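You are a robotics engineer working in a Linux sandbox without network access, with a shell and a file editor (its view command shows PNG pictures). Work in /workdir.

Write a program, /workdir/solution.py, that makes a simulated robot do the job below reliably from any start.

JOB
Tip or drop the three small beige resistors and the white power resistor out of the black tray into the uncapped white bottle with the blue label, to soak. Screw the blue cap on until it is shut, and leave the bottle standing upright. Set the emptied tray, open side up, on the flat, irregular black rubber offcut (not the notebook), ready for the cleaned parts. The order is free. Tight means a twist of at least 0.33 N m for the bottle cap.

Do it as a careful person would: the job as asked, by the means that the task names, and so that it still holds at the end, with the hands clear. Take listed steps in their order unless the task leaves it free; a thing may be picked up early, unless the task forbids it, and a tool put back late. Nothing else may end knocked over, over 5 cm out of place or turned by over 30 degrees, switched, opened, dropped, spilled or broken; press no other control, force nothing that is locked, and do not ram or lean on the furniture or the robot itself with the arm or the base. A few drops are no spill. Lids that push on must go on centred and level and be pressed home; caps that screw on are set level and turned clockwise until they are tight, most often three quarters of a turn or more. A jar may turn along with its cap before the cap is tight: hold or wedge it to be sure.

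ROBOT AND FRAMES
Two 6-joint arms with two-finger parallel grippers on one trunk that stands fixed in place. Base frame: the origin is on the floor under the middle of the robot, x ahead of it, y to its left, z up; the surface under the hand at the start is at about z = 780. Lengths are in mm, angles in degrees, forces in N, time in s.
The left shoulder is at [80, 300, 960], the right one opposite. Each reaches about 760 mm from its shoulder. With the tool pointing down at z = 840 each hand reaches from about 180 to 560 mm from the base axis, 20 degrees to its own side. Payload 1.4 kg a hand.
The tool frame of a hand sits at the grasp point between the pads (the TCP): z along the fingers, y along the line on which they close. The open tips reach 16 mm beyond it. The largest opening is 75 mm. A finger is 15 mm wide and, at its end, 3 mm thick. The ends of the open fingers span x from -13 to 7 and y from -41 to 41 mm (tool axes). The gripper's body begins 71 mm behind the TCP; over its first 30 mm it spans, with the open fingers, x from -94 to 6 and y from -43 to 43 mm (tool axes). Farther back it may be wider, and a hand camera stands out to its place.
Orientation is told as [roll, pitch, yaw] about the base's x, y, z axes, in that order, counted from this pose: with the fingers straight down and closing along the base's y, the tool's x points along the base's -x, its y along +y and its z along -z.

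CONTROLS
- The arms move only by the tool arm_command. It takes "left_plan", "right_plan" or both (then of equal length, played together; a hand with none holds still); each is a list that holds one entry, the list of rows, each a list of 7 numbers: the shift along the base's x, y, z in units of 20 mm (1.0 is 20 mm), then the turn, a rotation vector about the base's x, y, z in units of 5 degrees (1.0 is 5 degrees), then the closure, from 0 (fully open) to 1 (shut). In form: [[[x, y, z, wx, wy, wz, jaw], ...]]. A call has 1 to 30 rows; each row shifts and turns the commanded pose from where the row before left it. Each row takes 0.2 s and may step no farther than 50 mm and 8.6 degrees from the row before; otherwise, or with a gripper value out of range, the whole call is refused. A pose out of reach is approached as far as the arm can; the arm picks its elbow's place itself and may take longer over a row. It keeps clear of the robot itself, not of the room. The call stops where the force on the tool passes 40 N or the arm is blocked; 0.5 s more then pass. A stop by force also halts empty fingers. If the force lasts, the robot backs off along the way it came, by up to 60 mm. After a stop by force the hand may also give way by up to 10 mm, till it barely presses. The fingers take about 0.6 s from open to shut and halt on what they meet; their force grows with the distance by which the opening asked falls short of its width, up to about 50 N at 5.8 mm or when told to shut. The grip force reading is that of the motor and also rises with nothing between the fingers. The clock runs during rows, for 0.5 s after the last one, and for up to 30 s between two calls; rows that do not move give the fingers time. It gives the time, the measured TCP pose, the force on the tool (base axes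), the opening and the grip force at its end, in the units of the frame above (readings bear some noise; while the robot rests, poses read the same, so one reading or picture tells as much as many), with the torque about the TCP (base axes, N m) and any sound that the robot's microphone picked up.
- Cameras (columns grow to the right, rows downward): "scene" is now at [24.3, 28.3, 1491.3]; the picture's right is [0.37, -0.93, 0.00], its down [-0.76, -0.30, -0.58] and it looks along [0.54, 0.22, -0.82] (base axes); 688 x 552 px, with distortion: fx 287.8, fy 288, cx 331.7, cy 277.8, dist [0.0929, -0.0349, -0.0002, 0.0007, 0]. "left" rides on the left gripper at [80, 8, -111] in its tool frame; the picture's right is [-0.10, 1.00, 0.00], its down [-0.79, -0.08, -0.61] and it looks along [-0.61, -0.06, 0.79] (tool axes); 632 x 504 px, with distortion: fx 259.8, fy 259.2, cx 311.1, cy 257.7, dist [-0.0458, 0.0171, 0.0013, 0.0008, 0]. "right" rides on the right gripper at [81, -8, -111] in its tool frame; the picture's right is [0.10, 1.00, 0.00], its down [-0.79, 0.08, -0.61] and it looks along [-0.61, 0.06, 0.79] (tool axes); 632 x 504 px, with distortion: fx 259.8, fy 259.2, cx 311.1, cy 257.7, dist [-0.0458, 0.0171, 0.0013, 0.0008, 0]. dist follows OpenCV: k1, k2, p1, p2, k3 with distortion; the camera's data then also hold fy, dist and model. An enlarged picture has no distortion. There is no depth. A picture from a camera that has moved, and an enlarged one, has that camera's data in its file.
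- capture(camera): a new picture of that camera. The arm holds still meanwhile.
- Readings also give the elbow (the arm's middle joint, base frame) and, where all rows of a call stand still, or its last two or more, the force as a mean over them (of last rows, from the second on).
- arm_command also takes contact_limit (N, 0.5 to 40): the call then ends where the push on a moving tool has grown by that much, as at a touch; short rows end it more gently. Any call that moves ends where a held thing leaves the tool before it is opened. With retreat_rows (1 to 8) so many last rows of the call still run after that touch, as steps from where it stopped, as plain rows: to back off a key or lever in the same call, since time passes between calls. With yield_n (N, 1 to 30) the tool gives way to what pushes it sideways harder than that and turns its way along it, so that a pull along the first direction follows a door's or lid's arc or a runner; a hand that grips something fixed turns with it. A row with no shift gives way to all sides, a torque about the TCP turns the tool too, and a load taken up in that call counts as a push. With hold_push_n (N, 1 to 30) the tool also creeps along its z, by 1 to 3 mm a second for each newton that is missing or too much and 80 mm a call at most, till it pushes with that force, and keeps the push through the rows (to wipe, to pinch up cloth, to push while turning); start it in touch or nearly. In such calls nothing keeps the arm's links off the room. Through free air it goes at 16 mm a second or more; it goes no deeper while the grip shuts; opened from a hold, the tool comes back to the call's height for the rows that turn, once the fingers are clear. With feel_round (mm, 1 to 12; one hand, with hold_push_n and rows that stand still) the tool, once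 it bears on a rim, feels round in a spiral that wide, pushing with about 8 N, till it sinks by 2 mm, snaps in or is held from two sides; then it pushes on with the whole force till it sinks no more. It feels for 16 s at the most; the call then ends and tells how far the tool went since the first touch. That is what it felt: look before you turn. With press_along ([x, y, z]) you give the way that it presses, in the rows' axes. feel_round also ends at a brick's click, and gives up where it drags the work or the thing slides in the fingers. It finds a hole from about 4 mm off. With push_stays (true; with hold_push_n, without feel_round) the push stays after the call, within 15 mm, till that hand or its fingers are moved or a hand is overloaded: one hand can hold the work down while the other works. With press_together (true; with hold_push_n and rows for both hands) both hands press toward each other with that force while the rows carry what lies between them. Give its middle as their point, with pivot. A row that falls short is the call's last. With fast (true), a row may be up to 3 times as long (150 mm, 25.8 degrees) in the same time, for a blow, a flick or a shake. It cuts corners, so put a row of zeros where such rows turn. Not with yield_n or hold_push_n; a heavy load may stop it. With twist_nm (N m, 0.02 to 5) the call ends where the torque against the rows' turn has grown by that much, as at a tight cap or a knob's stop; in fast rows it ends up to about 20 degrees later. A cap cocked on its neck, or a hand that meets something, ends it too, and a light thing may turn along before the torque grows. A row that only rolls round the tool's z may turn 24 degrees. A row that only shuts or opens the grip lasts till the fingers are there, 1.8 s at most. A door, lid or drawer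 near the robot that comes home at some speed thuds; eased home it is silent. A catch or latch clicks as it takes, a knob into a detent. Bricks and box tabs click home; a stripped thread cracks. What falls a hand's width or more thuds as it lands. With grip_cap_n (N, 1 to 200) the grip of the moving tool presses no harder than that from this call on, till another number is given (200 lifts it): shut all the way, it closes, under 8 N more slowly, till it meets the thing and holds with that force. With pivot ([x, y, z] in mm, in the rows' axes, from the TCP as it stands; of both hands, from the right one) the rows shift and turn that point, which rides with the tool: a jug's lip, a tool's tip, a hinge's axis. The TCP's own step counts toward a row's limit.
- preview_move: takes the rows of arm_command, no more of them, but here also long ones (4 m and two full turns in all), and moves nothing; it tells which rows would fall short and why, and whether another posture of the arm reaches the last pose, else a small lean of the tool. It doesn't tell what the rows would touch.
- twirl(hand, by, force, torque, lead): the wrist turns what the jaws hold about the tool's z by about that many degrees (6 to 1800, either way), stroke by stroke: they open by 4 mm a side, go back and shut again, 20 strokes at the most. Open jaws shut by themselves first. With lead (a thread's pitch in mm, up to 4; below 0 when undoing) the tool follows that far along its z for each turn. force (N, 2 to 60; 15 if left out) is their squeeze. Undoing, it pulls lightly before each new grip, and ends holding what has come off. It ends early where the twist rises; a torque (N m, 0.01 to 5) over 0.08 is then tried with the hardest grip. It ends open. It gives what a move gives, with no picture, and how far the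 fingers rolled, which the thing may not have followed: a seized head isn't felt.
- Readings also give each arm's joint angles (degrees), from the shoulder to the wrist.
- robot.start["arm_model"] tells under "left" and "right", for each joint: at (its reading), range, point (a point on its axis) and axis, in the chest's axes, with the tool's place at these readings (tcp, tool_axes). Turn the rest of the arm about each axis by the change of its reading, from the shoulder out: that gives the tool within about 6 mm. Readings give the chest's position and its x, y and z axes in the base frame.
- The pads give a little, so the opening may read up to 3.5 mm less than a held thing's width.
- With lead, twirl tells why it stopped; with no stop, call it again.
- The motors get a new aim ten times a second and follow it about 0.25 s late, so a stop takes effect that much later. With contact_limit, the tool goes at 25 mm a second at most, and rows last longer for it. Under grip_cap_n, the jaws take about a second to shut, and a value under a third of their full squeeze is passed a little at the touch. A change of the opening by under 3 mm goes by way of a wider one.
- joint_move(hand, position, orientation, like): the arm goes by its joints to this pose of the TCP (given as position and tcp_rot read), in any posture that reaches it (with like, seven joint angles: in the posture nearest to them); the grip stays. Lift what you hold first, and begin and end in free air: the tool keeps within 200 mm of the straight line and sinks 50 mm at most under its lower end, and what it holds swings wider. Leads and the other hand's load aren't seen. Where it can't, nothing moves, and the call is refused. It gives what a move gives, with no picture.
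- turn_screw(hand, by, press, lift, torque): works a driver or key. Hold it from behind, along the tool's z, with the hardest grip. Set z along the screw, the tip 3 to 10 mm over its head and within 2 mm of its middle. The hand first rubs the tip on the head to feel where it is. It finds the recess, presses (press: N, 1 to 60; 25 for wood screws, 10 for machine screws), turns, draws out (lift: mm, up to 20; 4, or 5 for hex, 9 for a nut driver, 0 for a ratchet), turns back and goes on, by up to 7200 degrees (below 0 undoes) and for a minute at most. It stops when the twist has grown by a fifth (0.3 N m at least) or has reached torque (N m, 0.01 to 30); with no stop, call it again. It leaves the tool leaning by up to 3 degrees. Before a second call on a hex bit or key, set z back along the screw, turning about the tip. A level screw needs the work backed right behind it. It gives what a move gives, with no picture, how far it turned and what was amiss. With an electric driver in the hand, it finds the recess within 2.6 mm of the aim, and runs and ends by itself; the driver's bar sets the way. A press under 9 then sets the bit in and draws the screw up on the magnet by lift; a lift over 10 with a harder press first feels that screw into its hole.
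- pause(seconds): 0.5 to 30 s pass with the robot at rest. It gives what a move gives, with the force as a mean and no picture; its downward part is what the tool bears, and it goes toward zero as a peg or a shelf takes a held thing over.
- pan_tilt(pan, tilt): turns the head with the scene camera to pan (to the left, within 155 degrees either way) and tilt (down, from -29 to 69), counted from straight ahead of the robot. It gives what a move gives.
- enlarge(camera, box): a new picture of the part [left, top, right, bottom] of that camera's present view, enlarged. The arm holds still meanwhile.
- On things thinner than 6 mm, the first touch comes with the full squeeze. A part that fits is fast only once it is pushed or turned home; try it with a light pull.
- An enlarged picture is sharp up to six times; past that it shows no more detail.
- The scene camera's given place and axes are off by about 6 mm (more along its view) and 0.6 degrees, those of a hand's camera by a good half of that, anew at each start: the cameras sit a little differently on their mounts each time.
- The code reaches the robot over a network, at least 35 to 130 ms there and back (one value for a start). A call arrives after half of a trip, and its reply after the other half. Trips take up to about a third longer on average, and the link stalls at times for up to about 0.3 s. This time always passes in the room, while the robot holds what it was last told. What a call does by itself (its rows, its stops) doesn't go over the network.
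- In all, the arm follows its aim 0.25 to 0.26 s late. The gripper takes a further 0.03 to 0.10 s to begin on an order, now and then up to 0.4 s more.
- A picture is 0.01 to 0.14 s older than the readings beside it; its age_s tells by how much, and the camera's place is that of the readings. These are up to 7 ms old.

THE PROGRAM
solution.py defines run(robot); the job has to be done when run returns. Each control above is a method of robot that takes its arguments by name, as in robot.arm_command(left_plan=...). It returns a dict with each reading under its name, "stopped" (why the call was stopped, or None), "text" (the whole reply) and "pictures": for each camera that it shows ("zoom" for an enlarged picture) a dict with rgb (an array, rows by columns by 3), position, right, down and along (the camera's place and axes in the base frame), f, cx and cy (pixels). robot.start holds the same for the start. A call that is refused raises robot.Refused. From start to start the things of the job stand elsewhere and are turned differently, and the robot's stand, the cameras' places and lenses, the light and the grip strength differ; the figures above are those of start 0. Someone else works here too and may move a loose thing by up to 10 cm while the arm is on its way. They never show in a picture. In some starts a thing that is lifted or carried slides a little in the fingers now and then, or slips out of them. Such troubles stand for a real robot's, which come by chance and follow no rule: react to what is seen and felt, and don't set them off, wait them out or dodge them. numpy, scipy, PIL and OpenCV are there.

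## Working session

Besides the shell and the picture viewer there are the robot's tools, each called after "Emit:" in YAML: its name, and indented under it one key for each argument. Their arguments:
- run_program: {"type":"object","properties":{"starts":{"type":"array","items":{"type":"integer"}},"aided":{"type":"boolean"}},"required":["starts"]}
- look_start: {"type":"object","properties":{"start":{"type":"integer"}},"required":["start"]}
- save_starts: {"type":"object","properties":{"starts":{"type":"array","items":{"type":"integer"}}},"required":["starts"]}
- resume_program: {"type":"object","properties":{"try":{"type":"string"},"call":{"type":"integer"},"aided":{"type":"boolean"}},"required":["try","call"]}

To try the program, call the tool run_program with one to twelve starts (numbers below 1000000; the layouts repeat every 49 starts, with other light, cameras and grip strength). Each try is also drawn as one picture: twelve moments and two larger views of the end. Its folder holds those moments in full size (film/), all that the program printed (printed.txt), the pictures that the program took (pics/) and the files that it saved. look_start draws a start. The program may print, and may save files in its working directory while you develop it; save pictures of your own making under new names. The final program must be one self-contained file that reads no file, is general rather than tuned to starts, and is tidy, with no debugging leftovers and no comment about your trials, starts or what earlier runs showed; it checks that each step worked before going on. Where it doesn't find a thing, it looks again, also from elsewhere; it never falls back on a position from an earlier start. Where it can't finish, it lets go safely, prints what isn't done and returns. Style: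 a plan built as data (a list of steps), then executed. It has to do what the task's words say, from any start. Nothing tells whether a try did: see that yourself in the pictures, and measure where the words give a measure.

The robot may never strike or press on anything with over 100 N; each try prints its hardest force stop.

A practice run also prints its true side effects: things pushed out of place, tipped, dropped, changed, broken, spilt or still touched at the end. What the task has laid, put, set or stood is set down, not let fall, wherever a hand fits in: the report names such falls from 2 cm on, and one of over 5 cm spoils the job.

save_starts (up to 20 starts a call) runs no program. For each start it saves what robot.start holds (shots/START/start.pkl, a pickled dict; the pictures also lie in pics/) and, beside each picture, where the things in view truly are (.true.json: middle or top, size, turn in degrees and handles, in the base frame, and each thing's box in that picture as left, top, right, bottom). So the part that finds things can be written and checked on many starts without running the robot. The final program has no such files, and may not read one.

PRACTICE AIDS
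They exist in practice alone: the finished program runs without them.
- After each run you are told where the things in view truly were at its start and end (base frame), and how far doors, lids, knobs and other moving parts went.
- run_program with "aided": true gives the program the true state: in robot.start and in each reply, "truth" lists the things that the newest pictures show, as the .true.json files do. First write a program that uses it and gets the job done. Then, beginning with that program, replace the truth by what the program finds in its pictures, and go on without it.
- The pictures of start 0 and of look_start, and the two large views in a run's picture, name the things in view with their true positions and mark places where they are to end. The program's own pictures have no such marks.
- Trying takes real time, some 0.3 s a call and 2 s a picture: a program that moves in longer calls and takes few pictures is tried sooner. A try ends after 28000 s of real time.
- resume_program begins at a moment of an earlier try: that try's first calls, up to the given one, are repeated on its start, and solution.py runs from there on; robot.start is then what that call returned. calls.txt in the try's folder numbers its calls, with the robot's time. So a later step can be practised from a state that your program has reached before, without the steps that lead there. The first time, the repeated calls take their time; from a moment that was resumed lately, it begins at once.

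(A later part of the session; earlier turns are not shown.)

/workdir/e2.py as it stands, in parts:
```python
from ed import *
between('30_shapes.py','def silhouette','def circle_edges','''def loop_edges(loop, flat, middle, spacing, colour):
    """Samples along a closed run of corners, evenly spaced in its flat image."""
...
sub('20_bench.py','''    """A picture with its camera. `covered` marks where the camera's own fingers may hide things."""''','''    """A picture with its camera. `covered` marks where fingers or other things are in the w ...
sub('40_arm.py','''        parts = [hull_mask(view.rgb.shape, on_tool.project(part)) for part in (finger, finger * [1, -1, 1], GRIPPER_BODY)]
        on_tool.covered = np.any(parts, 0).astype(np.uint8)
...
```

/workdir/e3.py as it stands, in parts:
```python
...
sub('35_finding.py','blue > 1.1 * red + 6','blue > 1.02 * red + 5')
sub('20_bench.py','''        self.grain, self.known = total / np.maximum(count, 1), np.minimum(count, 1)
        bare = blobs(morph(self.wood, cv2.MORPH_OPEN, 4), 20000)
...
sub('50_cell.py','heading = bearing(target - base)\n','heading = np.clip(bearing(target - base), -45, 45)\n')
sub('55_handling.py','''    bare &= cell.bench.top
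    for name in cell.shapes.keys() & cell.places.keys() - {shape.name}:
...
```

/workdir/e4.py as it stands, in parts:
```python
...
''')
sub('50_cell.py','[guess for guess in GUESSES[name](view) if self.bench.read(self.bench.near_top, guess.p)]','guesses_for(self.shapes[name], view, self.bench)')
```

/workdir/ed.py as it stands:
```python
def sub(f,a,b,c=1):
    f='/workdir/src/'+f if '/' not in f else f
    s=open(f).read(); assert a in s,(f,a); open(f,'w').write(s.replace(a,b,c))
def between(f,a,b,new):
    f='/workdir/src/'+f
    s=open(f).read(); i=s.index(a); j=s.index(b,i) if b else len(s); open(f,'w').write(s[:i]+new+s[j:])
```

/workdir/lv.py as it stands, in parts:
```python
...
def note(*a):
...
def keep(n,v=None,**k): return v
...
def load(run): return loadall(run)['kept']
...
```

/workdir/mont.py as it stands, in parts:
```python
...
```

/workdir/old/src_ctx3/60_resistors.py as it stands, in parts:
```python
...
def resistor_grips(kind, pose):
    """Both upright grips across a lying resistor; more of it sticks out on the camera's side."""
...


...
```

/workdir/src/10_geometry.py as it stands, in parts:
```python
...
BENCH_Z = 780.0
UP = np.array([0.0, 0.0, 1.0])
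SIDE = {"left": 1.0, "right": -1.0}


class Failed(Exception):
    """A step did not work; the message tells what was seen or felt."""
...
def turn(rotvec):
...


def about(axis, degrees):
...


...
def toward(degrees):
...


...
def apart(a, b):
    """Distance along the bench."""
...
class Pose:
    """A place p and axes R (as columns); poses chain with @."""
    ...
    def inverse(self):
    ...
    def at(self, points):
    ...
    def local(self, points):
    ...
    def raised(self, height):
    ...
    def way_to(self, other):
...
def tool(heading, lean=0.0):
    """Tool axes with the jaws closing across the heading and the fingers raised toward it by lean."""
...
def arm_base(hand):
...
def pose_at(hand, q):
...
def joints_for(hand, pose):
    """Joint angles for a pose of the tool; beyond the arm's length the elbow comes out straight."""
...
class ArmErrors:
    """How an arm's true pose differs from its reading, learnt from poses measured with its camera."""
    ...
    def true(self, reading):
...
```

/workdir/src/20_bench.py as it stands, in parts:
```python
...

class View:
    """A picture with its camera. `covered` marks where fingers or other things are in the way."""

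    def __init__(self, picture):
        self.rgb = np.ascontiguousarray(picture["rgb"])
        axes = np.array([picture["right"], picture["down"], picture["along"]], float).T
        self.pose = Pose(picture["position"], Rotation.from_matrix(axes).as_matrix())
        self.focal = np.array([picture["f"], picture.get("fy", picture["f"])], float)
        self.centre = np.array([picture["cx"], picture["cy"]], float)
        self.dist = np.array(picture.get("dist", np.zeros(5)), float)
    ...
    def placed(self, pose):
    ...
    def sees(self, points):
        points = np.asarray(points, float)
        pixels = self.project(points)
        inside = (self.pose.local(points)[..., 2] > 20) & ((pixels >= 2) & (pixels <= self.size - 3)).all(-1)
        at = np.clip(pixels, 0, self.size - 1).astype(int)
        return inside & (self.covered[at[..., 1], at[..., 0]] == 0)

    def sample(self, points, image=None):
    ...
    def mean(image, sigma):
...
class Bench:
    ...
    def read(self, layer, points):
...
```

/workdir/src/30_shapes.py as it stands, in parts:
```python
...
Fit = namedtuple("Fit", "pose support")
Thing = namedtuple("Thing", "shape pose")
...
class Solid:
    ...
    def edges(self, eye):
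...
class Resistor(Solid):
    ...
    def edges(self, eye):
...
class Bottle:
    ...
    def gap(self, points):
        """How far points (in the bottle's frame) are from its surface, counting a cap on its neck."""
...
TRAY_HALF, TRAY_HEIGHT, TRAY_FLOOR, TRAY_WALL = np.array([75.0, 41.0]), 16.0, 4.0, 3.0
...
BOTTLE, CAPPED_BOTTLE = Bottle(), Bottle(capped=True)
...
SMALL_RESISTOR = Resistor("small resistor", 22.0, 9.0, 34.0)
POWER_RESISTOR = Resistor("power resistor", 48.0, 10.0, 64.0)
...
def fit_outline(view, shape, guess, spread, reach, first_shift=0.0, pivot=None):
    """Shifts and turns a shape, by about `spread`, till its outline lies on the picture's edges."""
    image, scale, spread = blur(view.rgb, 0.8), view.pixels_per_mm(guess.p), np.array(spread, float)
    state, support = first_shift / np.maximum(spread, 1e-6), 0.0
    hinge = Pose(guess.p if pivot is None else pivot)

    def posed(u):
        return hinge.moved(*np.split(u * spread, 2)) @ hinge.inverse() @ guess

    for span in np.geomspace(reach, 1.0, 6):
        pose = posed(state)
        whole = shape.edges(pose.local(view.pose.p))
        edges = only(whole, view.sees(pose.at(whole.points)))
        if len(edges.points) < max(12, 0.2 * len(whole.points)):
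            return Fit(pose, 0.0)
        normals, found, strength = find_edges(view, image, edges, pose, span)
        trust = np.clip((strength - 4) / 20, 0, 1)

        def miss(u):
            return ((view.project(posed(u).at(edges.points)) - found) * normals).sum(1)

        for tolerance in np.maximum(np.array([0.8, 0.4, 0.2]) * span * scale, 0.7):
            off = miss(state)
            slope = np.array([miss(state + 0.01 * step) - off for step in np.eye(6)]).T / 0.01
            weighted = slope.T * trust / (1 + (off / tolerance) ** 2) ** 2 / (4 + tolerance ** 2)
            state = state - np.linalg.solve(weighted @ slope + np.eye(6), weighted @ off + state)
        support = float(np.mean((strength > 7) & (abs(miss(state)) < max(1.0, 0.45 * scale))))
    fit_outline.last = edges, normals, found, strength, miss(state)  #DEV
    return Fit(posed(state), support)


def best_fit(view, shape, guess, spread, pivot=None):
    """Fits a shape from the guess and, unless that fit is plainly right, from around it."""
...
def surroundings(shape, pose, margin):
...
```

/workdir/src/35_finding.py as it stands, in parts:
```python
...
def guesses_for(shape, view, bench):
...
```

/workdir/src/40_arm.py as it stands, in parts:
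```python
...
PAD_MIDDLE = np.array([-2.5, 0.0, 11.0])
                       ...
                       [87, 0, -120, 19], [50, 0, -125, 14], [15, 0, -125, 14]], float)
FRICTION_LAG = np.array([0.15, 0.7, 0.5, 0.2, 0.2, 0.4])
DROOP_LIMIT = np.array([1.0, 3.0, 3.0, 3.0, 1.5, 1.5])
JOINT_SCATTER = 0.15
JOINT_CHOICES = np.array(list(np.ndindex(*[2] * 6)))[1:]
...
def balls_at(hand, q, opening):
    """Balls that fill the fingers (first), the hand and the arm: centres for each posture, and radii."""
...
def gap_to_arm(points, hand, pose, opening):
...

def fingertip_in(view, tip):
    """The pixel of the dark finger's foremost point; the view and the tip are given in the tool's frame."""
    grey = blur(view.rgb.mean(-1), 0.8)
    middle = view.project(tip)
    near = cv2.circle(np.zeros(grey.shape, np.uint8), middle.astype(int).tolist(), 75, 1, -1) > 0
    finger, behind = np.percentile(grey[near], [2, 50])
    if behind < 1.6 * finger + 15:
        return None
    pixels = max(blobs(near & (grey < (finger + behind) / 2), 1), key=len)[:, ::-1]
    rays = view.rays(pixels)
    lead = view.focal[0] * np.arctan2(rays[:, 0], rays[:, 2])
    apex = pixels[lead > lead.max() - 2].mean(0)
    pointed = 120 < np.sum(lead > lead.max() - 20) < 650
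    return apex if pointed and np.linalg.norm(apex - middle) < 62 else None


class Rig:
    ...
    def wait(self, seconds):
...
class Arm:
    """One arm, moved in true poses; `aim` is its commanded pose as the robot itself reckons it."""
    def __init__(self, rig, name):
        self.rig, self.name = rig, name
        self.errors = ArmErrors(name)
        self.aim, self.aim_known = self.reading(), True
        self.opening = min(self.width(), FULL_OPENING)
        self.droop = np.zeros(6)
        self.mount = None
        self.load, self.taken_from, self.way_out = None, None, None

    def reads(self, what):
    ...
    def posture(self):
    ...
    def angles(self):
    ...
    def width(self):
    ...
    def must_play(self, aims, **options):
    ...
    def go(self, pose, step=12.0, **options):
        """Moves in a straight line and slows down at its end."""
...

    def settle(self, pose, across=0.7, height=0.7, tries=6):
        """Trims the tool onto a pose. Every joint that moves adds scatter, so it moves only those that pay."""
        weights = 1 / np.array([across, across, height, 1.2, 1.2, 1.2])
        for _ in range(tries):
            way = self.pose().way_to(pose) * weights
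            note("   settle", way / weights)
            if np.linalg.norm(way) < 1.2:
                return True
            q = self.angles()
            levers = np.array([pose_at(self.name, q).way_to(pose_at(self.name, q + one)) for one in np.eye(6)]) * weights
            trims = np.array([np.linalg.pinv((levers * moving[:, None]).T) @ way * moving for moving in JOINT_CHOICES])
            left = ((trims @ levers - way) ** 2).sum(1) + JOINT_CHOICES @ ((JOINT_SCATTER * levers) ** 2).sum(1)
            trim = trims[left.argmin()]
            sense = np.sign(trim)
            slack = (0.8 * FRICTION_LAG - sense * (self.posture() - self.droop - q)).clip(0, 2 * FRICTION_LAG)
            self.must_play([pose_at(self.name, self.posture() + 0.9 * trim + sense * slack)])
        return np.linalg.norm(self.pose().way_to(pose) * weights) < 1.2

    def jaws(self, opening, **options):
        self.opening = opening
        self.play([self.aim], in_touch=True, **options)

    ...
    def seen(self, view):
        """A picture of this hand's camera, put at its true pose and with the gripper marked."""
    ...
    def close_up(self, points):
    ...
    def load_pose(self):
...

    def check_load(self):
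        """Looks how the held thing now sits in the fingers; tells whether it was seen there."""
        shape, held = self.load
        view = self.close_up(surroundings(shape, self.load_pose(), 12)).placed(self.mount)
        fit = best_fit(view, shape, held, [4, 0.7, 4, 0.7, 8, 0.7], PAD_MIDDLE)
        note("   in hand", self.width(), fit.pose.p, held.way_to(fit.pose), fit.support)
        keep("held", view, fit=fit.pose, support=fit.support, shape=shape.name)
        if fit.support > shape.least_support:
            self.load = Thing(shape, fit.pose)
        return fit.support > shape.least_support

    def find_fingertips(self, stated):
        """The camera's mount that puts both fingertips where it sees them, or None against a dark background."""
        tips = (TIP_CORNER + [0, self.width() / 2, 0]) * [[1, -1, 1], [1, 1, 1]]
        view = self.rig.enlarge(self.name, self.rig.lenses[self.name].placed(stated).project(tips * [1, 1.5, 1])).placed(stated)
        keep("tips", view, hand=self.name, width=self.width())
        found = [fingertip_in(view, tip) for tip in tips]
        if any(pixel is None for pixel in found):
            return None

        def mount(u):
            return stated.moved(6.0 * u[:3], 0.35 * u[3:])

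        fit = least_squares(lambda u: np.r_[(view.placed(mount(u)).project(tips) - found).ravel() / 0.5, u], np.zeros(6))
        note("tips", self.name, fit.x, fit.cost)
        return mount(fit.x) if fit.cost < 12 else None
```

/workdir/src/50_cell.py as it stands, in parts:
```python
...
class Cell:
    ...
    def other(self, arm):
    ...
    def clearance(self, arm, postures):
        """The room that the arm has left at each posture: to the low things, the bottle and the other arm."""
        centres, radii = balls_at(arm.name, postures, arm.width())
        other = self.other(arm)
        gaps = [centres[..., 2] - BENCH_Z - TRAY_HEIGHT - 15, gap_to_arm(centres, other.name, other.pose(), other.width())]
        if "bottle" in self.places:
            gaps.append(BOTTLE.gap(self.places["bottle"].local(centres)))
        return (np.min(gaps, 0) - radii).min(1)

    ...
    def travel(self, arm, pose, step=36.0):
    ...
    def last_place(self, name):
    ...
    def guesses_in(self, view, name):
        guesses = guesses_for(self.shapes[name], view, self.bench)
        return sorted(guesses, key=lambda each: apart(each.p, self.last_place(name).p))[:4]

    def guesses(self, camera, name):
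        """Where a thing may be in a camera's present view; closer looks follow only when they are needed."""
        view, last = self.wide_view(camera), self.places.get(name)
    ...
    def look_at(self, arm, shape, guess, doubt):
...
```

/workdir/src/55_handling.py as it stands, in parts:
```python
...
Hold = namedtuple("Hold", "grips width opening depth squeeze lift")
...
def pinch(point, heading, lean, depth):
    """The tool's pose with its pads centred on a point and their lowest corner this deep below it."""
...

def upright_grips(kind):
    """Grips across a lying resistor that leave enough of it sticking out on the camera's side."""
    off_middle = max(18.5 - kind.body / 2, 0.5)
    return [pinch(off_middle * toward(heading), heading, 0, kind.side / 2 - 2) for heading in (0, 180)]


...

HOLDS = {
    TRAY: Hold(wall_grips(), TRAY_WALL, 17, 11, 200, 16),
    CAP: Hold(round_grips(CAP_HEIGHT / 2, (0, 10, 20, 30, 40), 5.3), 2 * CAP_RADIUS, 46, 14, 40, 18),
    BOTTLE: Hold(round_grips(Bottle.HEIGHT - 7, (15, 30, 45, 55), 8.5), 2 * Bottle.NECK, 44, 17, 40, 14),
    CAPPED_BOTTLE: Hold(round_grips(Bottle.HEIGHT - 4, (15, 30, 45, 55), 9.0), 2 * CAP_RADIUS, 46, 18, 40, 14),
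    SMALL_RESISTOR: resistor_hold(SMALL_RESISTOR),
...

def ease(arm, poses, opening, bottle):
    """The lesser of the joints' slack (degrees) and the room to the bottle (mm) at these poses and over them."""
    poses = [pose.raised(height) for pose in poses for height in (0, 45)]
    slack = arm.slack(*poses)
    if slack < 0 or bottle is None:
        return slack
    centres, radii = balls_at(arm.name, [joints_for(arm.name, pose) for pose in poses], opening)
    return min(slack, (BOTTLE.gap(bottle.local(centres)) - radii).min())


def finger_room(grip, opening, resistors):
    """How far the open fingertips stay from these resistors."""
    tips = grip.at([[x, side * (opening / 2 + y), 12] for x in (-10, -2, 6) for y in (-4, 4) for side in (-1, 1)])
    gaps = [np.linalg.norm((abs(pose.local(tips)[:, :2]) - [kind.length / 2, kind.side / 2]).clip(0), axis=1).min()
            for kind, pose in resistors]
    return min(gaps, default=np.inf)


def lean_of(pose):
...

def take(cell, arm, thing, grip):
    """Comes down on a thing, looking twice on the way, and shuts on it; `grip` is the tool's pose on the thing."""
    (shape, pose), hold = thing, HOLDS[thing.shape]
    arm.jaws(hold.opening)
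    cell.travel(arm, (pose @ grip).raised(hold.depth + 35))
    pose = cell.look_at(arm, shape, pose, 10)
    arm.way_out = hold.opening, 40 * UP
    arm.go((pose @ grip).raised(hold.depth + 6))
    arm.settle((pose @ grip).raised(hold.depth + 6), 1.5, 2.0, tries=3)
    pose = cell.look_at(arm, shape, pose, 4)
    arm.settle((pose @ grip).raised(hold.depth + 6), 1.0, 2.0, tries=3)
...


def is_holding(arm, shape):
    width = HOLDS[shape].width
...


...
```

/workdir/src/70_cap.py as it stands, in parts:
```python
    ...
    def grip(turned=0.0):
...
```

```bash
cd /workdir && cp -r src old/src_ctx5 && python - <<'E'
from lv import *
for r in ('18.12','18.35'):
    L=load(r); print(r,[(i,l['call']) for i,l in enumerate(L) if l['name']=='stray'])
    print([(i,l['call'],round(l['support'],2)) for i,l in enumerate(L) if 'resistor' in l['name']])
E
```

```text
18.12 [(162, 405), (163, 406), (164, 407), (165, 408), (184, 433), (185, 434), (186, 435), (187, 436), (188, 437), (189, 438), (191, 442), (192, 443), (193, 444), (213, 488), (214, 489), (233, 514), (234, 515), (253, 540), (254, 541), (255, 542), (256, 543), (257, 544), (258, 545), (260, 549), (261, 550), (262, 551), (263, 552), (283, 586), (284, 587), (285, 588), (304, 613), (305, 614), (306, 615), (307, 616), (308, 617), (309, 618), (311, 622), (312, 623), (313, 624), (314, 625), (315, 626), (316, 627), (318, 631), (336, 657), (337, 658), (338, 659), (339, 660), (340, 661), (341, 662), (343, 666), (344, 667)]
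[(49, 111, 0.99), (51, 118, 1.0), (61, 142, 1.0), (63, 149, 1.0), (75, 184, 1.0), (77, 191, 1.0), (94, 238, 1.0), (96, 243, 1.0), (108, 276, 0.0), (115, 287, 1.0), (117, 291, 1.0), (136, 355, 1.0), (138, 360, 1.0), (170, 417, 0.55), (197, 454, 0.76), (199, 461, 0.75), (219, 498, 0.48), (239, 524, 0.48), (267, 562, 0.83), (269, 566, 0.78), (290, 597, 0.45), (322, 641, 0.56)]
18.35 [(178, 463), (179, 464), (180, 465), (181, 466), (182, 467), (183, 468), (185, 472), (186, 473), (187, 474), (188, 475), (209, 512), (210, 513), (211, 514), (212, 515), (213, 516), (214, 517), (216, 521), (217, 522), (218, 523), (219, 524), (240, 562), (241, 563), (242, 564), (243, 565), (244, 566), (245, 567), (262, 584), (263, 585), (264, 586), (265, 587), (266, 588), (267, 589), (269, 593), (270, 594), (271, 595), (272, 596), (293, 634), (294, 635), (295, 636), (296, 637)]
[(54, 118, 0.99), (56, 122, 1.0), (86, 210, 1.0), (88, 215, 1.0), (103, 262, 1.0), (105, 269, 1.0), (112, 288, 1.0), (114, 295, 1.0), (137, 365, 1.0), (139, 371, 1.0), (154, 411, 1.0), (156, 418, 1.0), (193, 485, 0.73), (195, 490, 0.73), (224, 534, 0.72), (226, 540, 0.67), (277, 606, 0.73), (279, 612, 0.68), (300, 645, 0.97), (302, 651, 0.98)]
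```

```bash
cd /workdir && python lv.py 18.12 4 0.6 162 163 164 165 170 193 197 267 && cp v/a.png v/b.png && python lv.py 18.35 4 0.6 178 179 180 181 188 193 195 300 && python - <<'E'
import cv2,numpy as np
a=cv2.imread('v/a.png');b=cv2.imread('v/b.png')
cv2.imwrite('v/a.png',np.vstack([b,a]))
E
```

```text
(no output)
```

View /workdir/v/a.png

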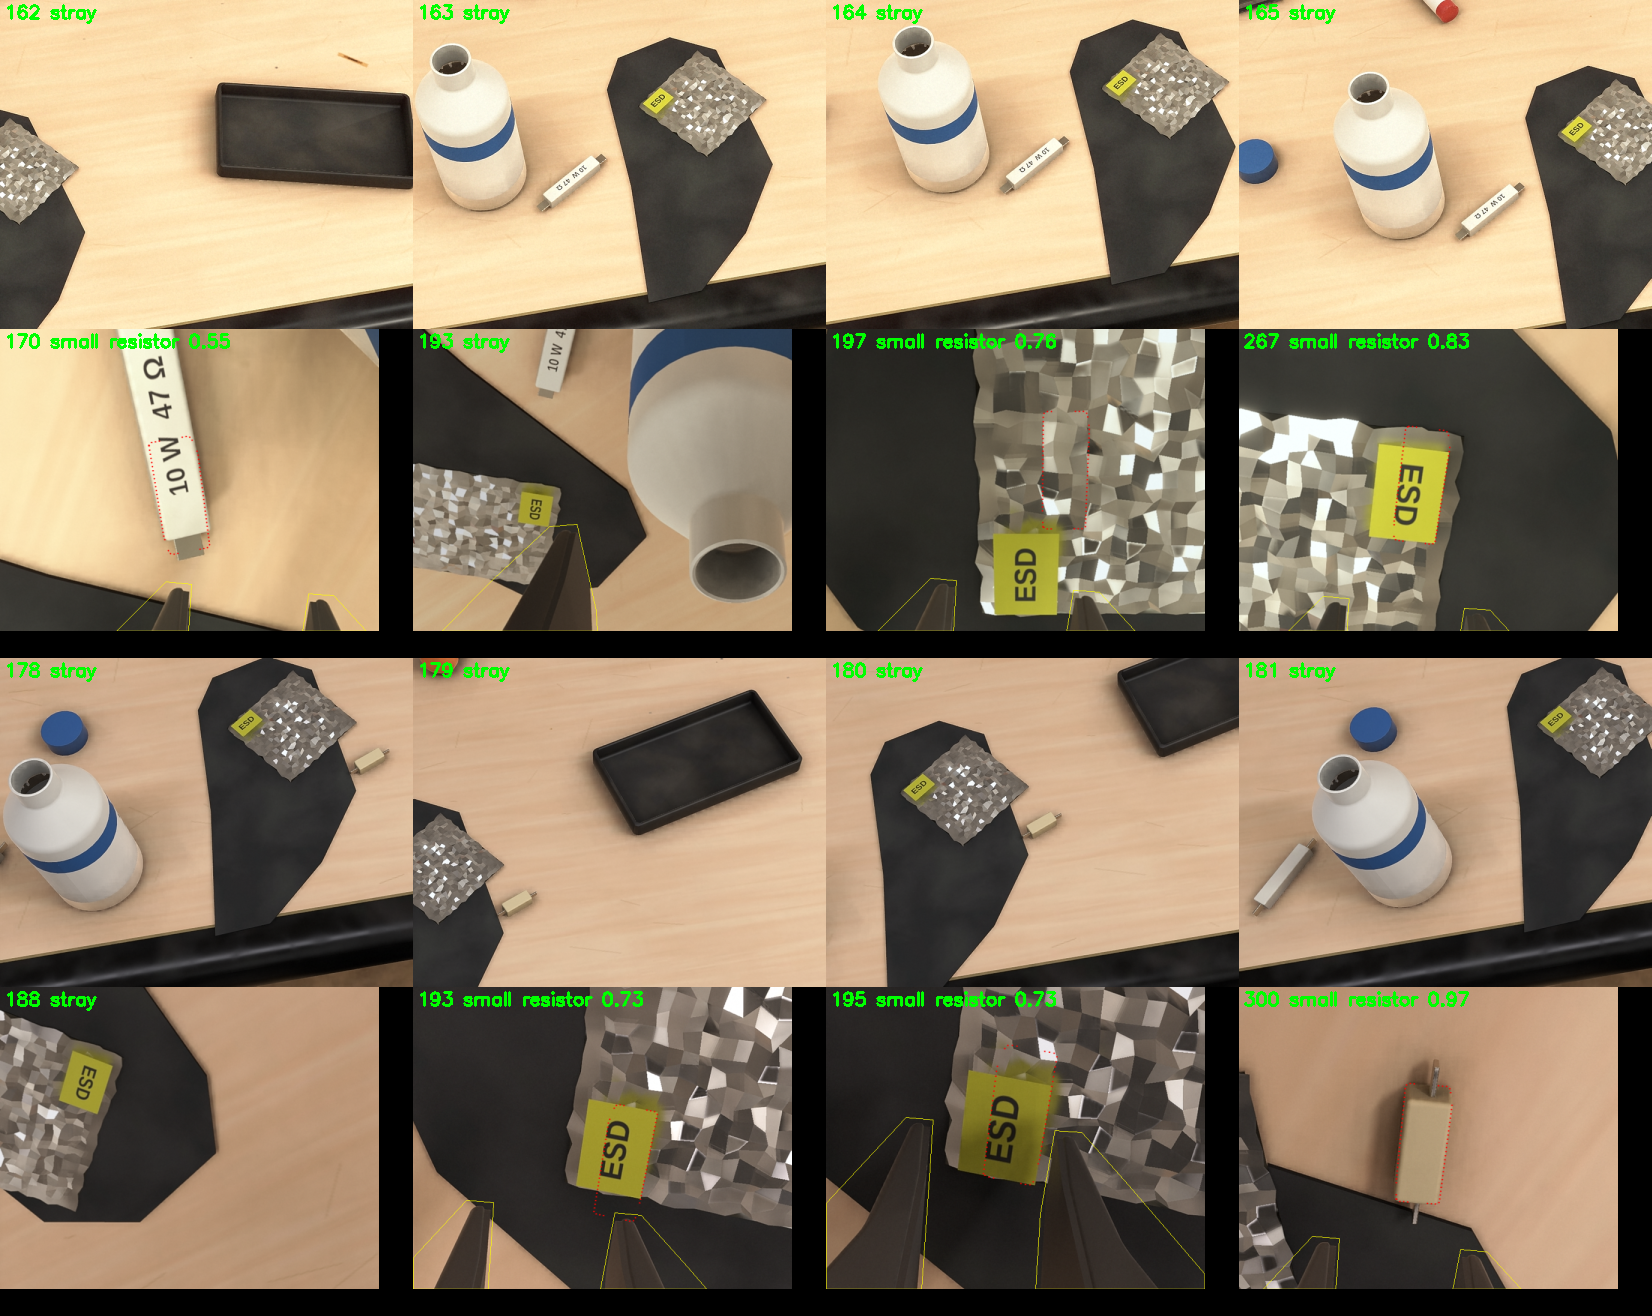

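```bash
cd /workdir && python - <<'E'
from ed import *
# trunk plate
sub('10_geometry.py','''SIDE = {"left": 1.0, "right": -1.0}
''','''SIDE = {"left": 1.0, "right": -1.0}
PLATE_MIDDLE, PLATE_HALF = np.array([53.0, 0.0, 834.0]), np.array([123.0, 438.0, 18.0])  # it carries both arms
''')
sub('10_geometry.py','''        return inside & (self.covered[at[..., 1], at[..., 0]] == 0)
''','''        return inside & (self.covered[at[..., 1], at[..., 0]] == 0) & ~behind_plate(self.pose.p, points)
''')
sub('10_geometry.py','''class View:
''','''def behind_plate(eye, points):
    faces = [(PLATE_MIDDLE + side * PLATE_HALF - eye) / (points - eye + 1e-9) for side in (-1, 1)]
    return np.minimum(*faces).max(-1).clip(0) < np.maximum(*faces).min(-1).clip(None, 1)


class View:
''')
sub('40_arm.py','''def fingertip_in(''','''def gap_to_plate(points):
    return np.linalg.norm((abs(points - PLATE_MIDDLE) - PLATE_HALF).clip(0), axis=-1)


def fingertip_in(''')
sub('50_cell.py','''to the low things, the bottle and the other arm."""''','''to the low things, the bottle and the robot itself."""''')
sub('50_cell.py','''        gaps = [centres[..., 2] - BENCH_Z - TRAY_HEIGHT - 15, gap_to_arm(centres, other.name, other.pose(), other.width())]
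''','''        gaps = [centres[..., 2] - BENCH_Z - TRAY_HEIGHT - 15, gap_to_plate(centres),
                gap_to_arm(centres, other.name, other.pose(), other.width())]
''')
between('55_handling.py','def ease(','def finger_room','''def ease(arm, poses, opening, bottle):
    """The lesser of the joints' slack (degrees) and the arm's room (mm) at these poses and over them."""
    poses = [pose.raised(height) for pose in poses for height in (0, 45)]
    slack = arm.slack(*poses)
    if slack < 0:
        return slack
    centres, radii = balls_at(arm.name, [joints_for(arm.name, pose) for pose in poses], opening)
    gaps = np.minimum(gap_to_plate(centres), BOTTLE.gap(bottle.local(centres)) if bottle else np.inf)
    return min(slack, (gaps - radii).min())


''')
sub('50_cell.py','''        guesses = guesses_for(self.shapes[name], view, self.bench)
        return sorted(guesses, key=lambda each: apart(each.p, self.last_place(name).p))[:4]
''','''        guesses = guesses_for(self.shapes[name], view, self.bench)
        if self.shapes[name].is_round or name in self.places:
            guesses.sort(key=lambda each: apart(each.p, self.last_place(name).p))
        return guesses[:5]
''')
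# support counts what the fit pushed out of sight
sub('30_shapes.py','''    for span in np.geomspace(reach, 1.0, 6):
        pose = posed(state)
''','''    expected = view.sees(guess.at(shape.edges(guess.local(view.pose.p)).points)).mean()
    for span in np.geomspace(reach, 1.0, 6):
        pose = posed(state)
''')
sub('30_shapes.py','''        support = float(np.mean((strength > 7) & (abs(miss(state)) < max(1.0, 0.45 * scale))))
''','''        on_edge = (strength > 7) & (abs(miss(state)) < max(1.0, 0.45 * scale))
        support = on_edge.sum() / max(len(on_edge), 0.9 * expected * len(whole.points))
''')
sub('30_shapes.py','''    return Fit(posed(state), support)
''','''    return Fit(posed(state), support - 0.01 * max(state[:3] @ state[:3] - 4, 0))
''')
sub('40_arm.py','[0.15, 0.7, 0.5, 0.2, 0.2, 0.4]','[0.17, 0.6, 0.33, 0.24, 0.18, 0.25]')
E
cat t16.py; cat t25.py | head -40
```

```text
from lv import *
import json
class C: pass
for s in range(39):
    T={}
    for f in glob.glob(f'shots/{s}/pics/*.true.json'):
        for t in json.load(open(f))['things']: T.setdefault(t['name'],t)
    def P(n,dy=0):
        t=T.get(n)
        return t and Pose([*t['centre'][:2],780],about(2,t['yaw']+dy))
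    c=C(); c.places={k:v for k,v in dict(cap=P('bottle cap'),tray=P('screw tray',90),offcut=P('antistatic rubber offcut',90)).items() if v}
    b=P('alcohol bottle'); bag=P('empty antistatic bag')
    if not b or 'offcut' not in c.places: print(s,'missing'); continue
    f=lambda p: p and f"({p.p[0]:.0f},{p.p[1]:.0f})"
    print(s,'B',f(b),'L%.0f R%.0f'%(apart(b.p,arm_base('left')),apart(b.p,arm_base('right'))),'cap',f(c.places.get('cap')), c.places.get('cap') and int(apart(c.places['cap'].p,b.p)),'tray',f(c.places.get('tray')),c.places.get('tray') and int(apart(c.places['tray'].p,b.p)),'off',f(c.places['offcut']),int(c.places['offcut'].yaw),T['antistatic rubber offcut']['size'][:2],'m_off %.0f'%margin_to_offcut(c,b),'margin %.0f'%bottle_margin(c,b),'bag',bag and c.places['offcut'].local(bag.p)[:2].round())
from lv import *
M=pickle.load(open('moves.pkl','rb'))
for (s,h),rows in M.items():
    if len(rows)<45: continue
    txt=[]
    for j in range(6):
        X=[];Y=[]
        for r in rows:
            sense=np.sign(r['A'][-1,j]-r['A'][-5:][0,j])
            if r['f']<10 and (r['q'][j]-r['q0'][j])*sense>0.2 and sense==np.sign(r['A'][-1,j]-r['A'][-2,j]):
                l=links_at(h,r['q']); e,p,w=(apart(at,arm_base(h)) for at in l[1:4])
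                lever=[0,w/400,(w-e)/250,(w-p)/74,l.R[2,1],l.R[2,1]][j]
                X.append([sense,1,lever]);Y.append(r['A'][-1,j]-r['q'][j])
        X=np.array(X);Y=np.array(Y); c=np.linalg.lstsq(X,Y,rcond=None)[0]
        txt.append(f"{c[0]:.2f}/{c[2]:+.1f}±{1.48*np.median(abs(Y-X@c)):.2f}")
    print(f"{s:>2}",h[0],' '.join(txt))Traceback (most recent call last):
  File "<stdin>", line 7, in <module>
  File "/workdir/ed.py", line 3, in sub
    s=open(f).read(); assert a in s,(f,a); open(f,'w').write(s.replace(a,b,c))
                             ^^^^^^
AssertionError: ('/workdir/src/10_geometry.py', '        return inside & (self.covered[at[..., 1], at[..., 0]] == 0)\n')
```

```bash
cd /workdir && python - <<'E'
from ed import *
sub('20_bench.py','''        return inside & (self.covered[at[..., 1], at[..., 0]] == 0)
''','''        return inside & (self.covered[at[..., 1], at[..., 0]] == 0) & ~behind_plate(self.pose.p, points)
''')
sub('20_bench.py','''class View:
''','''def behind_plate(eye, points):
    faces = [(PLATE_MIDDLE + side * PLATE_HALF - eye) / (points - eye + 1e-9) for side in (-1, 1)]
    return np.minimum(*faces).max(-1).clip(0) < np.maximum(*faces).min(-1).clip(None, 1)


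class View:
''')
sub('40_arm.py','''def fingertip_in(''','''def gap_to_plate(points):
    return np.linalg.norm((abs(points - PLATE_MIDDLE) - PLATE_HALF).clip(0), axis=-1)


def fingertip_in(''')
sub('50_cell.py','''to the low things, the bottle and the other arm."""''','''to the low things, the bottle and the robot itself."""''')
sub('50_cell.py','''        gaps = [centres[..., 2] - BENCH_Z - TRAY_HEIGHT - 15, gap_to_arm(centres, other.name, other.pose(), other.width())]
''','''        gaps = [centres[..., 2] - BENCH_Z - TRAY_HEIGHT - 15, gap_to_plate(centres),
                gap_to_arm(centres, other.name, other.pose(), other.width())]
''')
between('55_handling.py','def ease(','def finger_room','''def ease(arm, poses, opening, bottle):
    """The lesser of the joints' slack (degrees) and the arm's room (mm) at these poses and over them."""
    poses = [pose.raised(height) for pose in poses for height in (0, 45)]
    slack = arm.slack(*poses)
    if slack < 0:
        return slack
    centres, radii = balls_at(arm.name, [joints_for(arm.name, pose) for pose in poses], opening)
    gaps = np.minimum(gap_to_plate(centres), BOTTLE.gap(bottle.local(centres)) if bottle else np.inf)
    return min(slack, (gaps - radii).min())


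''')
sub('50_cell.py','''        guesses = guesses_for(self.shapes[name], view, self.bench)
        return sorted(guesses, key=lambda each: apart(each.p, self.last_place(name).p))[:4]
''','''        guesses = guesses_for(self.shapes[name], view, self.bench)
        if self.shapes[name].is_round or name in self.places:
            guesses.sort(key=lambda each: apart(each.p, self.last_place(name).p))
        return guesses[:5]
''')
# support counts what the fit pushed out of sight
sub('30_shapes.py','''    for span in np.geomspace(reach, 1.0, 6):
        pose = posed(state)
''','''    expected = view.sees(guess.at(shape.edges(guess.local(view.pose.p)).points)).mean()
    for span in np.geomspace(reach, 1.0, 6):
        pose = posed(state)
''')
sub('30_shapes.py','''        support = float(np.mean((strength > 7) & (abs(miss(state)) < max(1.0, 0.45 * scale))))
''','''        on_edge = (strength > 7) & (abs(miss(state)) < max(1.0, 0.45 * scale))
        support = on_edge.sum() / max(len(on_edge), 0.9 * expected * len(whole.points))
''')
sub('30_shapes.py','''    return Fit(posed(state), support)
''','''    return Fit(posed(state), support - 0.01 * max(state[:3] @ state[:3] - 4, 0))
''')
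sub('40_arm.py','[0.15, 0.7, 0.5, 0.2, 0.2, 0.4]','[0.17, 0.6, 0.33, 0.24, 0.18, 0.25]')
E
cat t24.py; for s in 10 34 35; do grep -B7 "did not get down" runs/018_start$s/say.txt | grep "settle\|go \|FAILED" | sed 's/   */ /g' | head -24 | cut -c1-70; done
```

```text
from lv import *
def rd(r,h): return Pose(r[h+'_position'],Rotation.from_euler('xyz',r[h+'_tcp_rot'],degrees=True).as_matrix()@TOOL_DOWN)
out={}
for d in sorted(glob.glob('runs/018_*')):
    s=d.split('start')[1]; log=pickle.load(open(d+'/log.pkl','rb'))['log']
    for h in SIDE:
        aim=None; rows=[]
        for i,(n,kw,r) in enumerate(log,1):
            if h+'_position' not in r: continue
            if aim is None: aim=rd(r,h); prev=joints_for(h,aim); continue
            q=joints_for(h,rd(r,h))
            if n=='arm_command' and h+'_plan' in kw:
                if r['stopped']: break
                A=[joints_for(h,aim)]
                for row in kw[h+'_plan'][0]: aim=aim.moved(np.array(row[:3])*20,np.array(row[3:6])*5); A.append(joints_for(h,aim))
                rows.append(dict(i=i,A=np.array(A),q0=prev,q=q,w=r[h+'_gripper_width'],f=r[h+'_grip_force'],qn=q))
            elif rows and rows[-1]['i']==i-1: rows[-1]['qn']=q
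            prev=q
        out[s,h]=rows
pickle.dump(out,open('moves.pkl','wb'))
[82] settle [-1.8 1.1 -0.1 0.1 -0.1 0.2]
[83] settle [ 0.6 -0.3 3.6 -0. -0.8 0.1]
[84] settle [ 0.7 0.7 2.3 -0. -0.7 0.3]
[86] go [ 0. -0.4 -3.5 -0.2 0. -0.2]
[86] FAILED the fingers did not get down beside the bottle
[142] settle [ 1. 1. 0.9 -0.2 0. 0.2]
[143] settle [ 0.2 0.1 1.4 -0.3 0.2 0.2]
[144] go [ 2.9 1.4 1.6 0.1 -0.8 0.2]
[144] settle [ 2.9 1.4 0.6 0.1 -0.8 0.2]
[145] settle [ 1.9 0.5 0.6 -0.2 -0.5 0.2]
[146] settle [ 1. 0.9 0.8 -0.3 -0.4 -0.2]
[147] FAILED the fingers did not get down beside the power resistor
[269] settle [-0.3 -0. -0.5 -0.5 -0.7 0. ]
[270] go [ 5.9 1.5 1.4 0. -1. 0.3]
[270] settle [ 5.9 1.5 0.4 0. -1. 0.3]
[271] settle [-0.8 1.2 -1.4 -0.2 0.6 0.4]
[272] settle [-0.9 0.1 1.4 -0.5 0.7 -0.2]
[273] FAILED the fingers did not get down beside the small resistor
[490] settle [ 0.7 -4.4 -0.2 0.1 -0.3 0. ]
[491] settle [ 0.5 -1.3 0.9 1. 0.1 0.1]
[492] settle [ 1.6 0.6 0.8 1.3 -0.1 0.4]
[494] go [-0.4 2.5 -7. 0.4 0.9 -0.4]
[494] FAILED the fingers did not get down beside the small resistor
[540] settle [-1.4 -0.8 -0.3 -0.2 -1.2 -0.2]
[541] settle [-1.1 -0.8 -0.3 -0.2 -1.3 -0.2]
[542] settle [ 0.9 1.7 0.5 0.5 -1.8 -0.2]
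[544] go [ 0.5 0.9 -5.6 0.7 0.6 0. ]
[544] FAILED the fingers did not get down beside the small resistor
[612] settle [-1.8 -0.4 -2.4 -0. -0.8 -0.4]
[613] settle [ 0.9 2.1 3.7 0.4 -1.5 -0. ]
[614] settle [ 0.9 1.3 3.2 0.1 -1.3 -0. ]
[616] go [ 1. 0.8 -5.2 0.7 0.1 0.1]
[616] FAILED the fingers did not get down beside the small resistor
```

```bash
cd /workdir && python - <<'E'
from lv import *
np.set_printoptions(precision=2,suppress=True,linewidth=220,floatmode='fixed',sign=' ')
M=pickle.load(open('moves.pkl','rb'))
for key,rng in ((('34','right'),(136,147)),(('34','right'),(262,273)),(('10','right'),(74,86))):
  print(key,'  dAim | dq | aim-q')
  for r in M[key]:
    if rng[0]<=r['i']<=rng[1]: print(r['i'],len(r['A'])-1,(r['A'][-1]-r['A'][0])[:5],(r['q']-r['q0'])[:5],(r['A'][-1]-r['q'])[:5], abs(r['qn']-r['q']).max().round(2))
E
```

```text
('34', 'right')   dAim | dq | aim-q
139 5 [-0.00  3.21  3.41 -5.08  0.25] [ 0.04  2.94  2.80 -4.75  0.09] [-0.01  0.91  0.28 -0.18  0.27] 0.09
143 1 [ 0.00  0.00 -0.00 -0.35 -0.54] [ 0.04  0.12 -0.08 -0.21 -0.09] [-0.02  0.72  0.28 -0.25 -0.22] 0.0
144 5 [ 0.00  1.46  0.42 -1.47  0.60] [ 0.01  1.55  0.56 -1.04  0.12] [-0.03  0.63  0.14 -0.68  0.26] 0.0
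145 1 [ 0.00  0.00 -0.00 -0.66 -0.55] [ 0.00 -0.06  0.09 -0.38 -0.19] [-0.03  0.69  0.05 -0.97 -0.11] 0.0
146 1 [ 0.00  0.00 -0.00 -0.43 -0.00] [-0.10  0.13 -0.19 -0.05 -0.06] [ 0.08  0.56  0.24 -1.35 -0.05] 0.0
147 1 [ 0.00 -0.00 -1.05 -0.00 -0.00] [ 0.06  0.18 -1.05 -0.86  0.10] [ 0.02  0.38  0.24 -0.49 -0.15] 0.0
('34', 'right')   dAim | dq | aim-q
262 1 [ 0.00  0.00  0.00  0.00  0.00] [-0.06 -0.02  0.15 -0.30 -0.11] [ 0.09  0.58  0.20 -0.08 -0.32] 0.01
264 6 [ 0.00 -4.26 -3.43  5.56 -0.00] [-0.13 -2.58 -2.85  5.26 -0.11] [ 0.20 -1.11 -0.37  0.22 -0.20] 0.0
268 24 [  28.72  -10.87   35.48 -115.34  -10.47] [  28.84  -12.33   34.82 -114.98  -10.36] [ 0.08  0.35  0.29 -0.15 -0.31] 0.0
269 9 [  9.34  14.12 -25.01  10.82   9.33] [  9.32  13.99 -24.27  10.43   9.00] [ 0.10  0.48 -0.45  0.24  0.02] 0.2
272 9 [  2.73   7.99 -10.50   2.87   2.68] [  2.75   7.61 -10.60   3.23   2.58] [ 0.15  0.66 -0.36 -0.00  0.19] 0.03
('10', 'right')   dAim | dq | aim-q
74 30 [119.94  40.77 -22.72  12.21  10.49] [119.04  39.80 -22.42  11.66   9.87] [ 0.62  0.59 -0.12  0.05  0.58] 0.0
75 1 [ 0.82  0.28 -0.16  0.08  0.07] [ 0.99  0.40 -0.02  0.10  0.34] [ 0.45  0.47 -0.25  0.04  0.31] 0.09
79 5 [ 0.16  0.55  7.14 -6.83 -0.71] [ 0.21  0.53  5.98 -6.21 -0.28] [ 0.32  0.49  0.87 -0.53 -0.11] 0.12
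83 1 [ 0.00 -0.00  0.00  0.56 -0.58] [ 0.15  0.22  0.31  0.09 -0.31] [ 0.18  0.32  0.44  0.05 -0.28] 0.0
84 1 [ 0.00 -1.58  0.00 -0.00  0.58] [-0.08 -0.22  0.08  0.07  0.10] [ 0.27 -1.03  0.36 -0.03  0.20] 0.0
85 1 [-0.00 -0.22  0.00 -0.60  0.00] [ 0.14 -0.56  0.90 -1.21  0.09] [ 0.12 -0.69 -0.54  0.58  0.10] 0.0
86 7 [-0.00  1.70  4.36 -4.59 -0.00] [-0.02  0.33  3.34 -3.57 -0.12] [ 0.15  0.67  0.47 -0.44  0.22] 0.0
```

```bash
cd /workdir && python - <<'E'
from ed import *
import re,glob
between('40_arm.py','    def settle(','    def jaws','''    def settle(self, pose, across, height):
        """Trims the tool onto a pose. Every joint that moves adds scatter, so it moves only those that pay."""
        weights = 1 / np.array([across, across, height, 1.2, 1.2, 1.2])
        for good_enough in np.linspace(1.2, 2.4, 6):
            q, way = self.angles(), self.pose().way_to(pose) * weights
            strain = self.posture() - self.droop - q
            note("   settle", way / weights)
            if np.linalg.norm(way) < good_enough or abs(strain).max() > BLOCKED_STRAIN:
                return
            levers = np.array([pose_at(self.name, q).way_to(pose_at(self.name, q + one)) for one in np.eye(6)]) * weights
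            trims = np.array([np.linalg.pinv((levers * moving[:, None]).T) @ way * moving for moving in JOINT_CHOICES])
            left = ((trims @ levers - way) ** 2).sum(1) + JOINT_CHOICES @ ((JOINT_SCATTER * levers) ** 2).sum(1)
            trim = trims[left.argmin()]
            sense = np.sign(trim)
            slack = (0.8 * FRICTION_LAG - sense * strain).clip(0, 2 * FRICTION_LAG)
            self.must_play([pose_at(self.name, self.posture() + 0.9 * trim + sense * slack)])

''')
sub('40_arm.py','JOINT_SCATTER = 0.15','JOINT_SCATTER, BLOCKED_STRAIN = 0.15, 2.5')
for f in glob.glob('/workdir/src/[5-8]*.py'):
    s=open(f).read(); open(f,'w').write(re.sub(r', tries=\d\)',')',s))
sub('40_arm.py','self.load, self.taken_from, self.way_out = None, None, None','self.load = self.gripped_as = self.taken_from = self.way_out = None')
between('40_arm.py','    def check_load','    def find_fingertips','''    def check_load(self):
        """Looks how the held thing now sits in the fingers; tells whether it was seen there."""
        shape, held = self.load
        view = self.close_up(surroundings(shape, self.load_pose(), 12)).placed(self.mount)
        if isinstance(shape, Resistor):
            fit = best_fit(view, shape, self.gripped_as, [2.5, 0.5, 2, 0.5, 5, 0.5], PAD_MIDDLE)
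        else:
            fit = best_fit(view, shape, held, [4, 0.7, 4, 0.7, 8, 0.7], PAD_MIDDLE)
        note("   in hand", self.width(), fit.pose.p, held.way_to(fit.pose), fit.support)
        keep("held", view, fit=fit.pose, support=fit.support, shape=shape.name, anchor=self.gripped_as)
        if fit.support > shape.least_support:
            self.load = Thing(shape, fit.pose)
        return fit.support > shape.least_support

''')
between('55_handling.py','def take(','def is_holding','''def come_down(cell, arm, thing, grip):
    """Looks from close above and brings the open fingers down beside a thing; gives its pose as seen."""
    (shape, pose), depth = thing, HOLDS[thing.shape].depth
    for _ in range(3):
        arm.go((pose @ grip).raised(depth + 6))
        arm.settle((pose @ grip).raised(depth + 6), 1.5, 2.0)
        pose = cell.look_at(arm, shape, pose, 4)
        arm.settle((pose @ grip).raised(depth + 6), 1.0, 2.0)
        arm.go((pose @ grip).raised(1.0), step=5)
        if arm.pose().p[2] - (pose @ grip).p[2] < depth - 3:
            arm.settle(pose @ grip, 1.0, 0.8)
        if np.linalg.norm(arm.pose().p - (pose @ grip).p) < 3:
            return pose
        note("AGAIN", arm.pose().way_to(pose @ grip))
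    raise Failed(f"the fingers did not get down beside the {shape.name}")


def take(cell, arm, thing, grip):
    """Shuts the fingers on a thing, which centres and squares it; `grip` is the tool's pose on the thing."""
    (shape, pose), hold = thing, HOLDS[thing.shape]
    arm.jaws(hold.opening)
    cell.travel(arm, (pose @ grip).raised(hold.depth + 35))
    pose = cell.look_at(arm, shape, pose, 10)
    arm.way_out = hold.opening, 40 * UP
    pose = come_down(cell, arm, Thing(shape, pose), grip)
    arm.jaws(0, grip_cap_n=hold.squeeze)
    cell.rig.wait(0.5)
    note("gripped", shape.name, arm.width(), arm.reads("grip_force"), arm.pose().way_to(pose @ grip))
    if not is_holding(arm, shape):
        raise Failed(f"the fingers shut to {arm.width():.1f} mm instead of holding the {shape.name}")
    held = arm.pose().inverse() @ pose
    held.p[1] = grip.inverse().p[1]
    arm.gripped_as = squared(held) if isinstance(shape, Resistor) else held
    arm.load, arm.taken_from = Thing(shape, arm.gripped_as), pose


''')
between('55_handling.py','def upright_grips','HOLDS = {','''def resistor_grips(kind, off_middle, leans, tilts):
    """Grips across a lying resistor, leaning along it and tilted to its sides."""
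    return [Pose([0, 0, abs(tilt) / 12], about(0, tilt)) @ pinch(off_middle * toward(heading), heading, lean, kind.side / 2 - 2)
            for heading, lean, tilt in product((0, 180), leans, tilts)]


def feeding_grips(kind):
    """Steep grips that leave enough of a resistor sticking out, on the camera's side, to go into the bottle."""
    return resistor_grips(kind, max(18.5 - kind.body / 2, 0.5), (0, 7, 14), (0, -7, 7, -14, 14))


def resistor_hold(kind):
    return Hold(resistor_grips(kind, 0, (0, 20, 35), (0, -12, 12, -25, 25)), kind.side, kind.side + 11, 8, 40, 18)


def squared(held):
    """A resistor's pose in the tool's frame once its sides lie flat on the pads."""
    across = held.R[:, 1] * np.sign(held.R[1, 1])
    return Pose(held.p * [1, 0, 1], turn(np.degrees(np.cross(across, [0, 1, 0]))) @ held.R)


''')
E
cat > t26.py <<'E'
from lv import *
import json
class A:
    def __init__(s,n): s.name=n; s.errors=ArmErrors(n)
    slack=Arm.slack
arms=[A('left'),A('right')]
for s in range(39):
    T={}
    for f in glob.glob(f'shots/{s}/pics/*.true.json'):
        for t in json.load(open(f))['things']: T.setdefault((t['name'],tuple(t['centre'])),t)
    out=[]
    for (n,c),t in T.items():
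        if 'resistor' in n:
            kind=POWER_RESISTOR if 'power' in n else SMALL_RESISTOR
            pose=Pose(c,about(2,t['yaw']+(0 if t['size'][0]>t['size'][1] else 90)))
            r=[]
            for lim in (1,7.5,10.5,14.5,21):
                r.append(int(max(ease(a,[pose@g],20,None) for a in arms for g in feeding_grips(kind) if lean_of(g)<lim)))
            out.append((int(min(apart(pose.p,arm_base(a.name)) for a in arms)),r))
    if out and min(o[1][0] for o in out)<13: print(s,sorted(out,key=lambda o:o[1][0])[:2])
E
python t26.py
```

```text
0 [(508, [-8, -7, 23, 23, 45]), (526, [-7, -7, 6, 7, 41])]
2 [(484, [12, 26, 32, 39, 49]), (507, [13, 20, 26, 35, 45])]
3 [(506, [-8, -8, 21, 24, 44]), (522, [-8, -8, 5, 11, 41])]
4 [(484, [-8, 18, 22, 34, 40]), (491, [-8, 15, 20, 32, 40])]
5 [(509, [10, 26, 26, 39, 39]), (484, [19, 30, 32, 41, 41])]
6 [(489, [-8, 16, 23, 32, 42]), (480, [-8, 19, 25, 34, 43])]
7 [(487, [-8, 17, 28, 29, 48]), (522, [-8, -8, 9, 9, 42])]
9 [(467, [9, 23, 31, 35, 49]), (453, [16, 28, 34, 39, 51])]
10 [(187, [7, 14, 14, 22, 22]), (207, [30, 37, 37, 37, 37])]
13 [(518, [6, 25, 25, 37, 39]), (493, [16, 28, 30, 41, 41])]
14 [(559, [-8, -8, -8, 27, 27]), (584, [-8, -8, -8, 1, 1])]
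15 [(542, [-8, 19, 19, 27, 37]), (518, [9, 19, 24, 35, 42])]
18 [(475, [-8, 21, 25, 36, 42]), (466, [5, 24, 26, 38, 41])]
21 [(488, [-8, 16, 19, 33, 37]), (484, [-8, 18, 20, 34, 37])]
22 [(547, [-8, 13, 13, 15, 34]), (524, [7, 11, 21, 31, 42])]
24 [(576, [-8, -8, -8, 18, 18]), (552, [-8, 11, 11, 19, 33])]
25 [(507, [11, 25, 27, 39, 39]), (483, [19, 30, 32, 43, 43])]
26 [(585, [-8, -8, -8, -8, -8]), (570, [-8, -8, -8, -8, -8])]
30 [(522, [-8, -8, 10, 10, 42]), (504, [-8, 2, 23, 24, 45])]
31 [(547, [-8, 0, 0, 0, 32]), (506, [-3, 15, 26, 29, 46])]
32 [(487, [-8, 17, 28, 29, 48]), (471, [8, 22, 31, 33, 50])]
35 [(472, [-8, 22, 23, 37, 38]), (471, [-8, 22, 23, 37, 37])]
```

```bash
cd /workdir && python - <<'E'
from lv import *
class A:
    def __init__(s,n): s.name=n; s.errors=ArmErrors(n)
    slack=Arm.slack
a=A('right')
for r in (340,380,420,460,500,550,650,700,730,760):
    print(r,[[int(a.slack(Pose([60+r-11,-300,945],tool(h,90+l)))) for h in (0,15,30,45,60)] for l in (0,7,14)])
for l in (0,7,14):
    q=joints_for('right',Pose([560,-300,937],tool(0,90+l))); c,rr=balls_at('right',q,9); print(l,(c[0,:,2]-rr-780).round()[14:])
E
```

```text
340 [[-2, 0, 5, 7, -61], [-26, -25, -25, -36, -96], [-56, -53, -52, -64, -97]]
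380 [[5, 6, 7, 10, 1], [-17, -17, -17, -23, -67], [-39, -39, -39, -49, -79]]
420 [[8, 8, 10, 14, 4], [-11, -10, -10, -14, -44], [-29, -29, -30, -37, -63]]
460 [[11, 12, 14, 18, 6], [-5, -4, -4, -6, -28], [-21, -21, -21, -27, -49]]
500 [[15, 16, 18, 23, 8], [0, 0, 1, 0, -15], [-14, -13, -14, -19, -37]]
550 [[21, 21, 24, 27, 10], [7, 7, 8, 8, -1], [-5, -5, -5, -9, -23]]
650 [[34, 35, 39, 30, 13], [22, 23, 25, 27, 14], [11, 11, 12, 12, 9]]
700 [[43, 45, 46, 28, -8], [31, 32, 35, 29, -8], [20, 21, 23, 24, -8]]
730 [[45, 42, 29, -8, -8], [38, 39, 32, -8, -8], [27, 28, 30, -8, -8]]
760 [[28, 23, -8, -8, -8], [31, 26, 1, -8, -8], [31, 25, -8, -8, -8]]
0 [148. 148. 200. 200. 165. 159. 207.  51.  93. 128. 146. 200. 255. 309. 364.]
7 [138. 138. 189. 189. 150. 138. 186.  37.  78. 113. 116. 175. 233. 291. 349.]
14 [127. 127. 178. 178. 135. 118. 164.  25.  64.  98.  87. 147. 208. 269. 329.]
```

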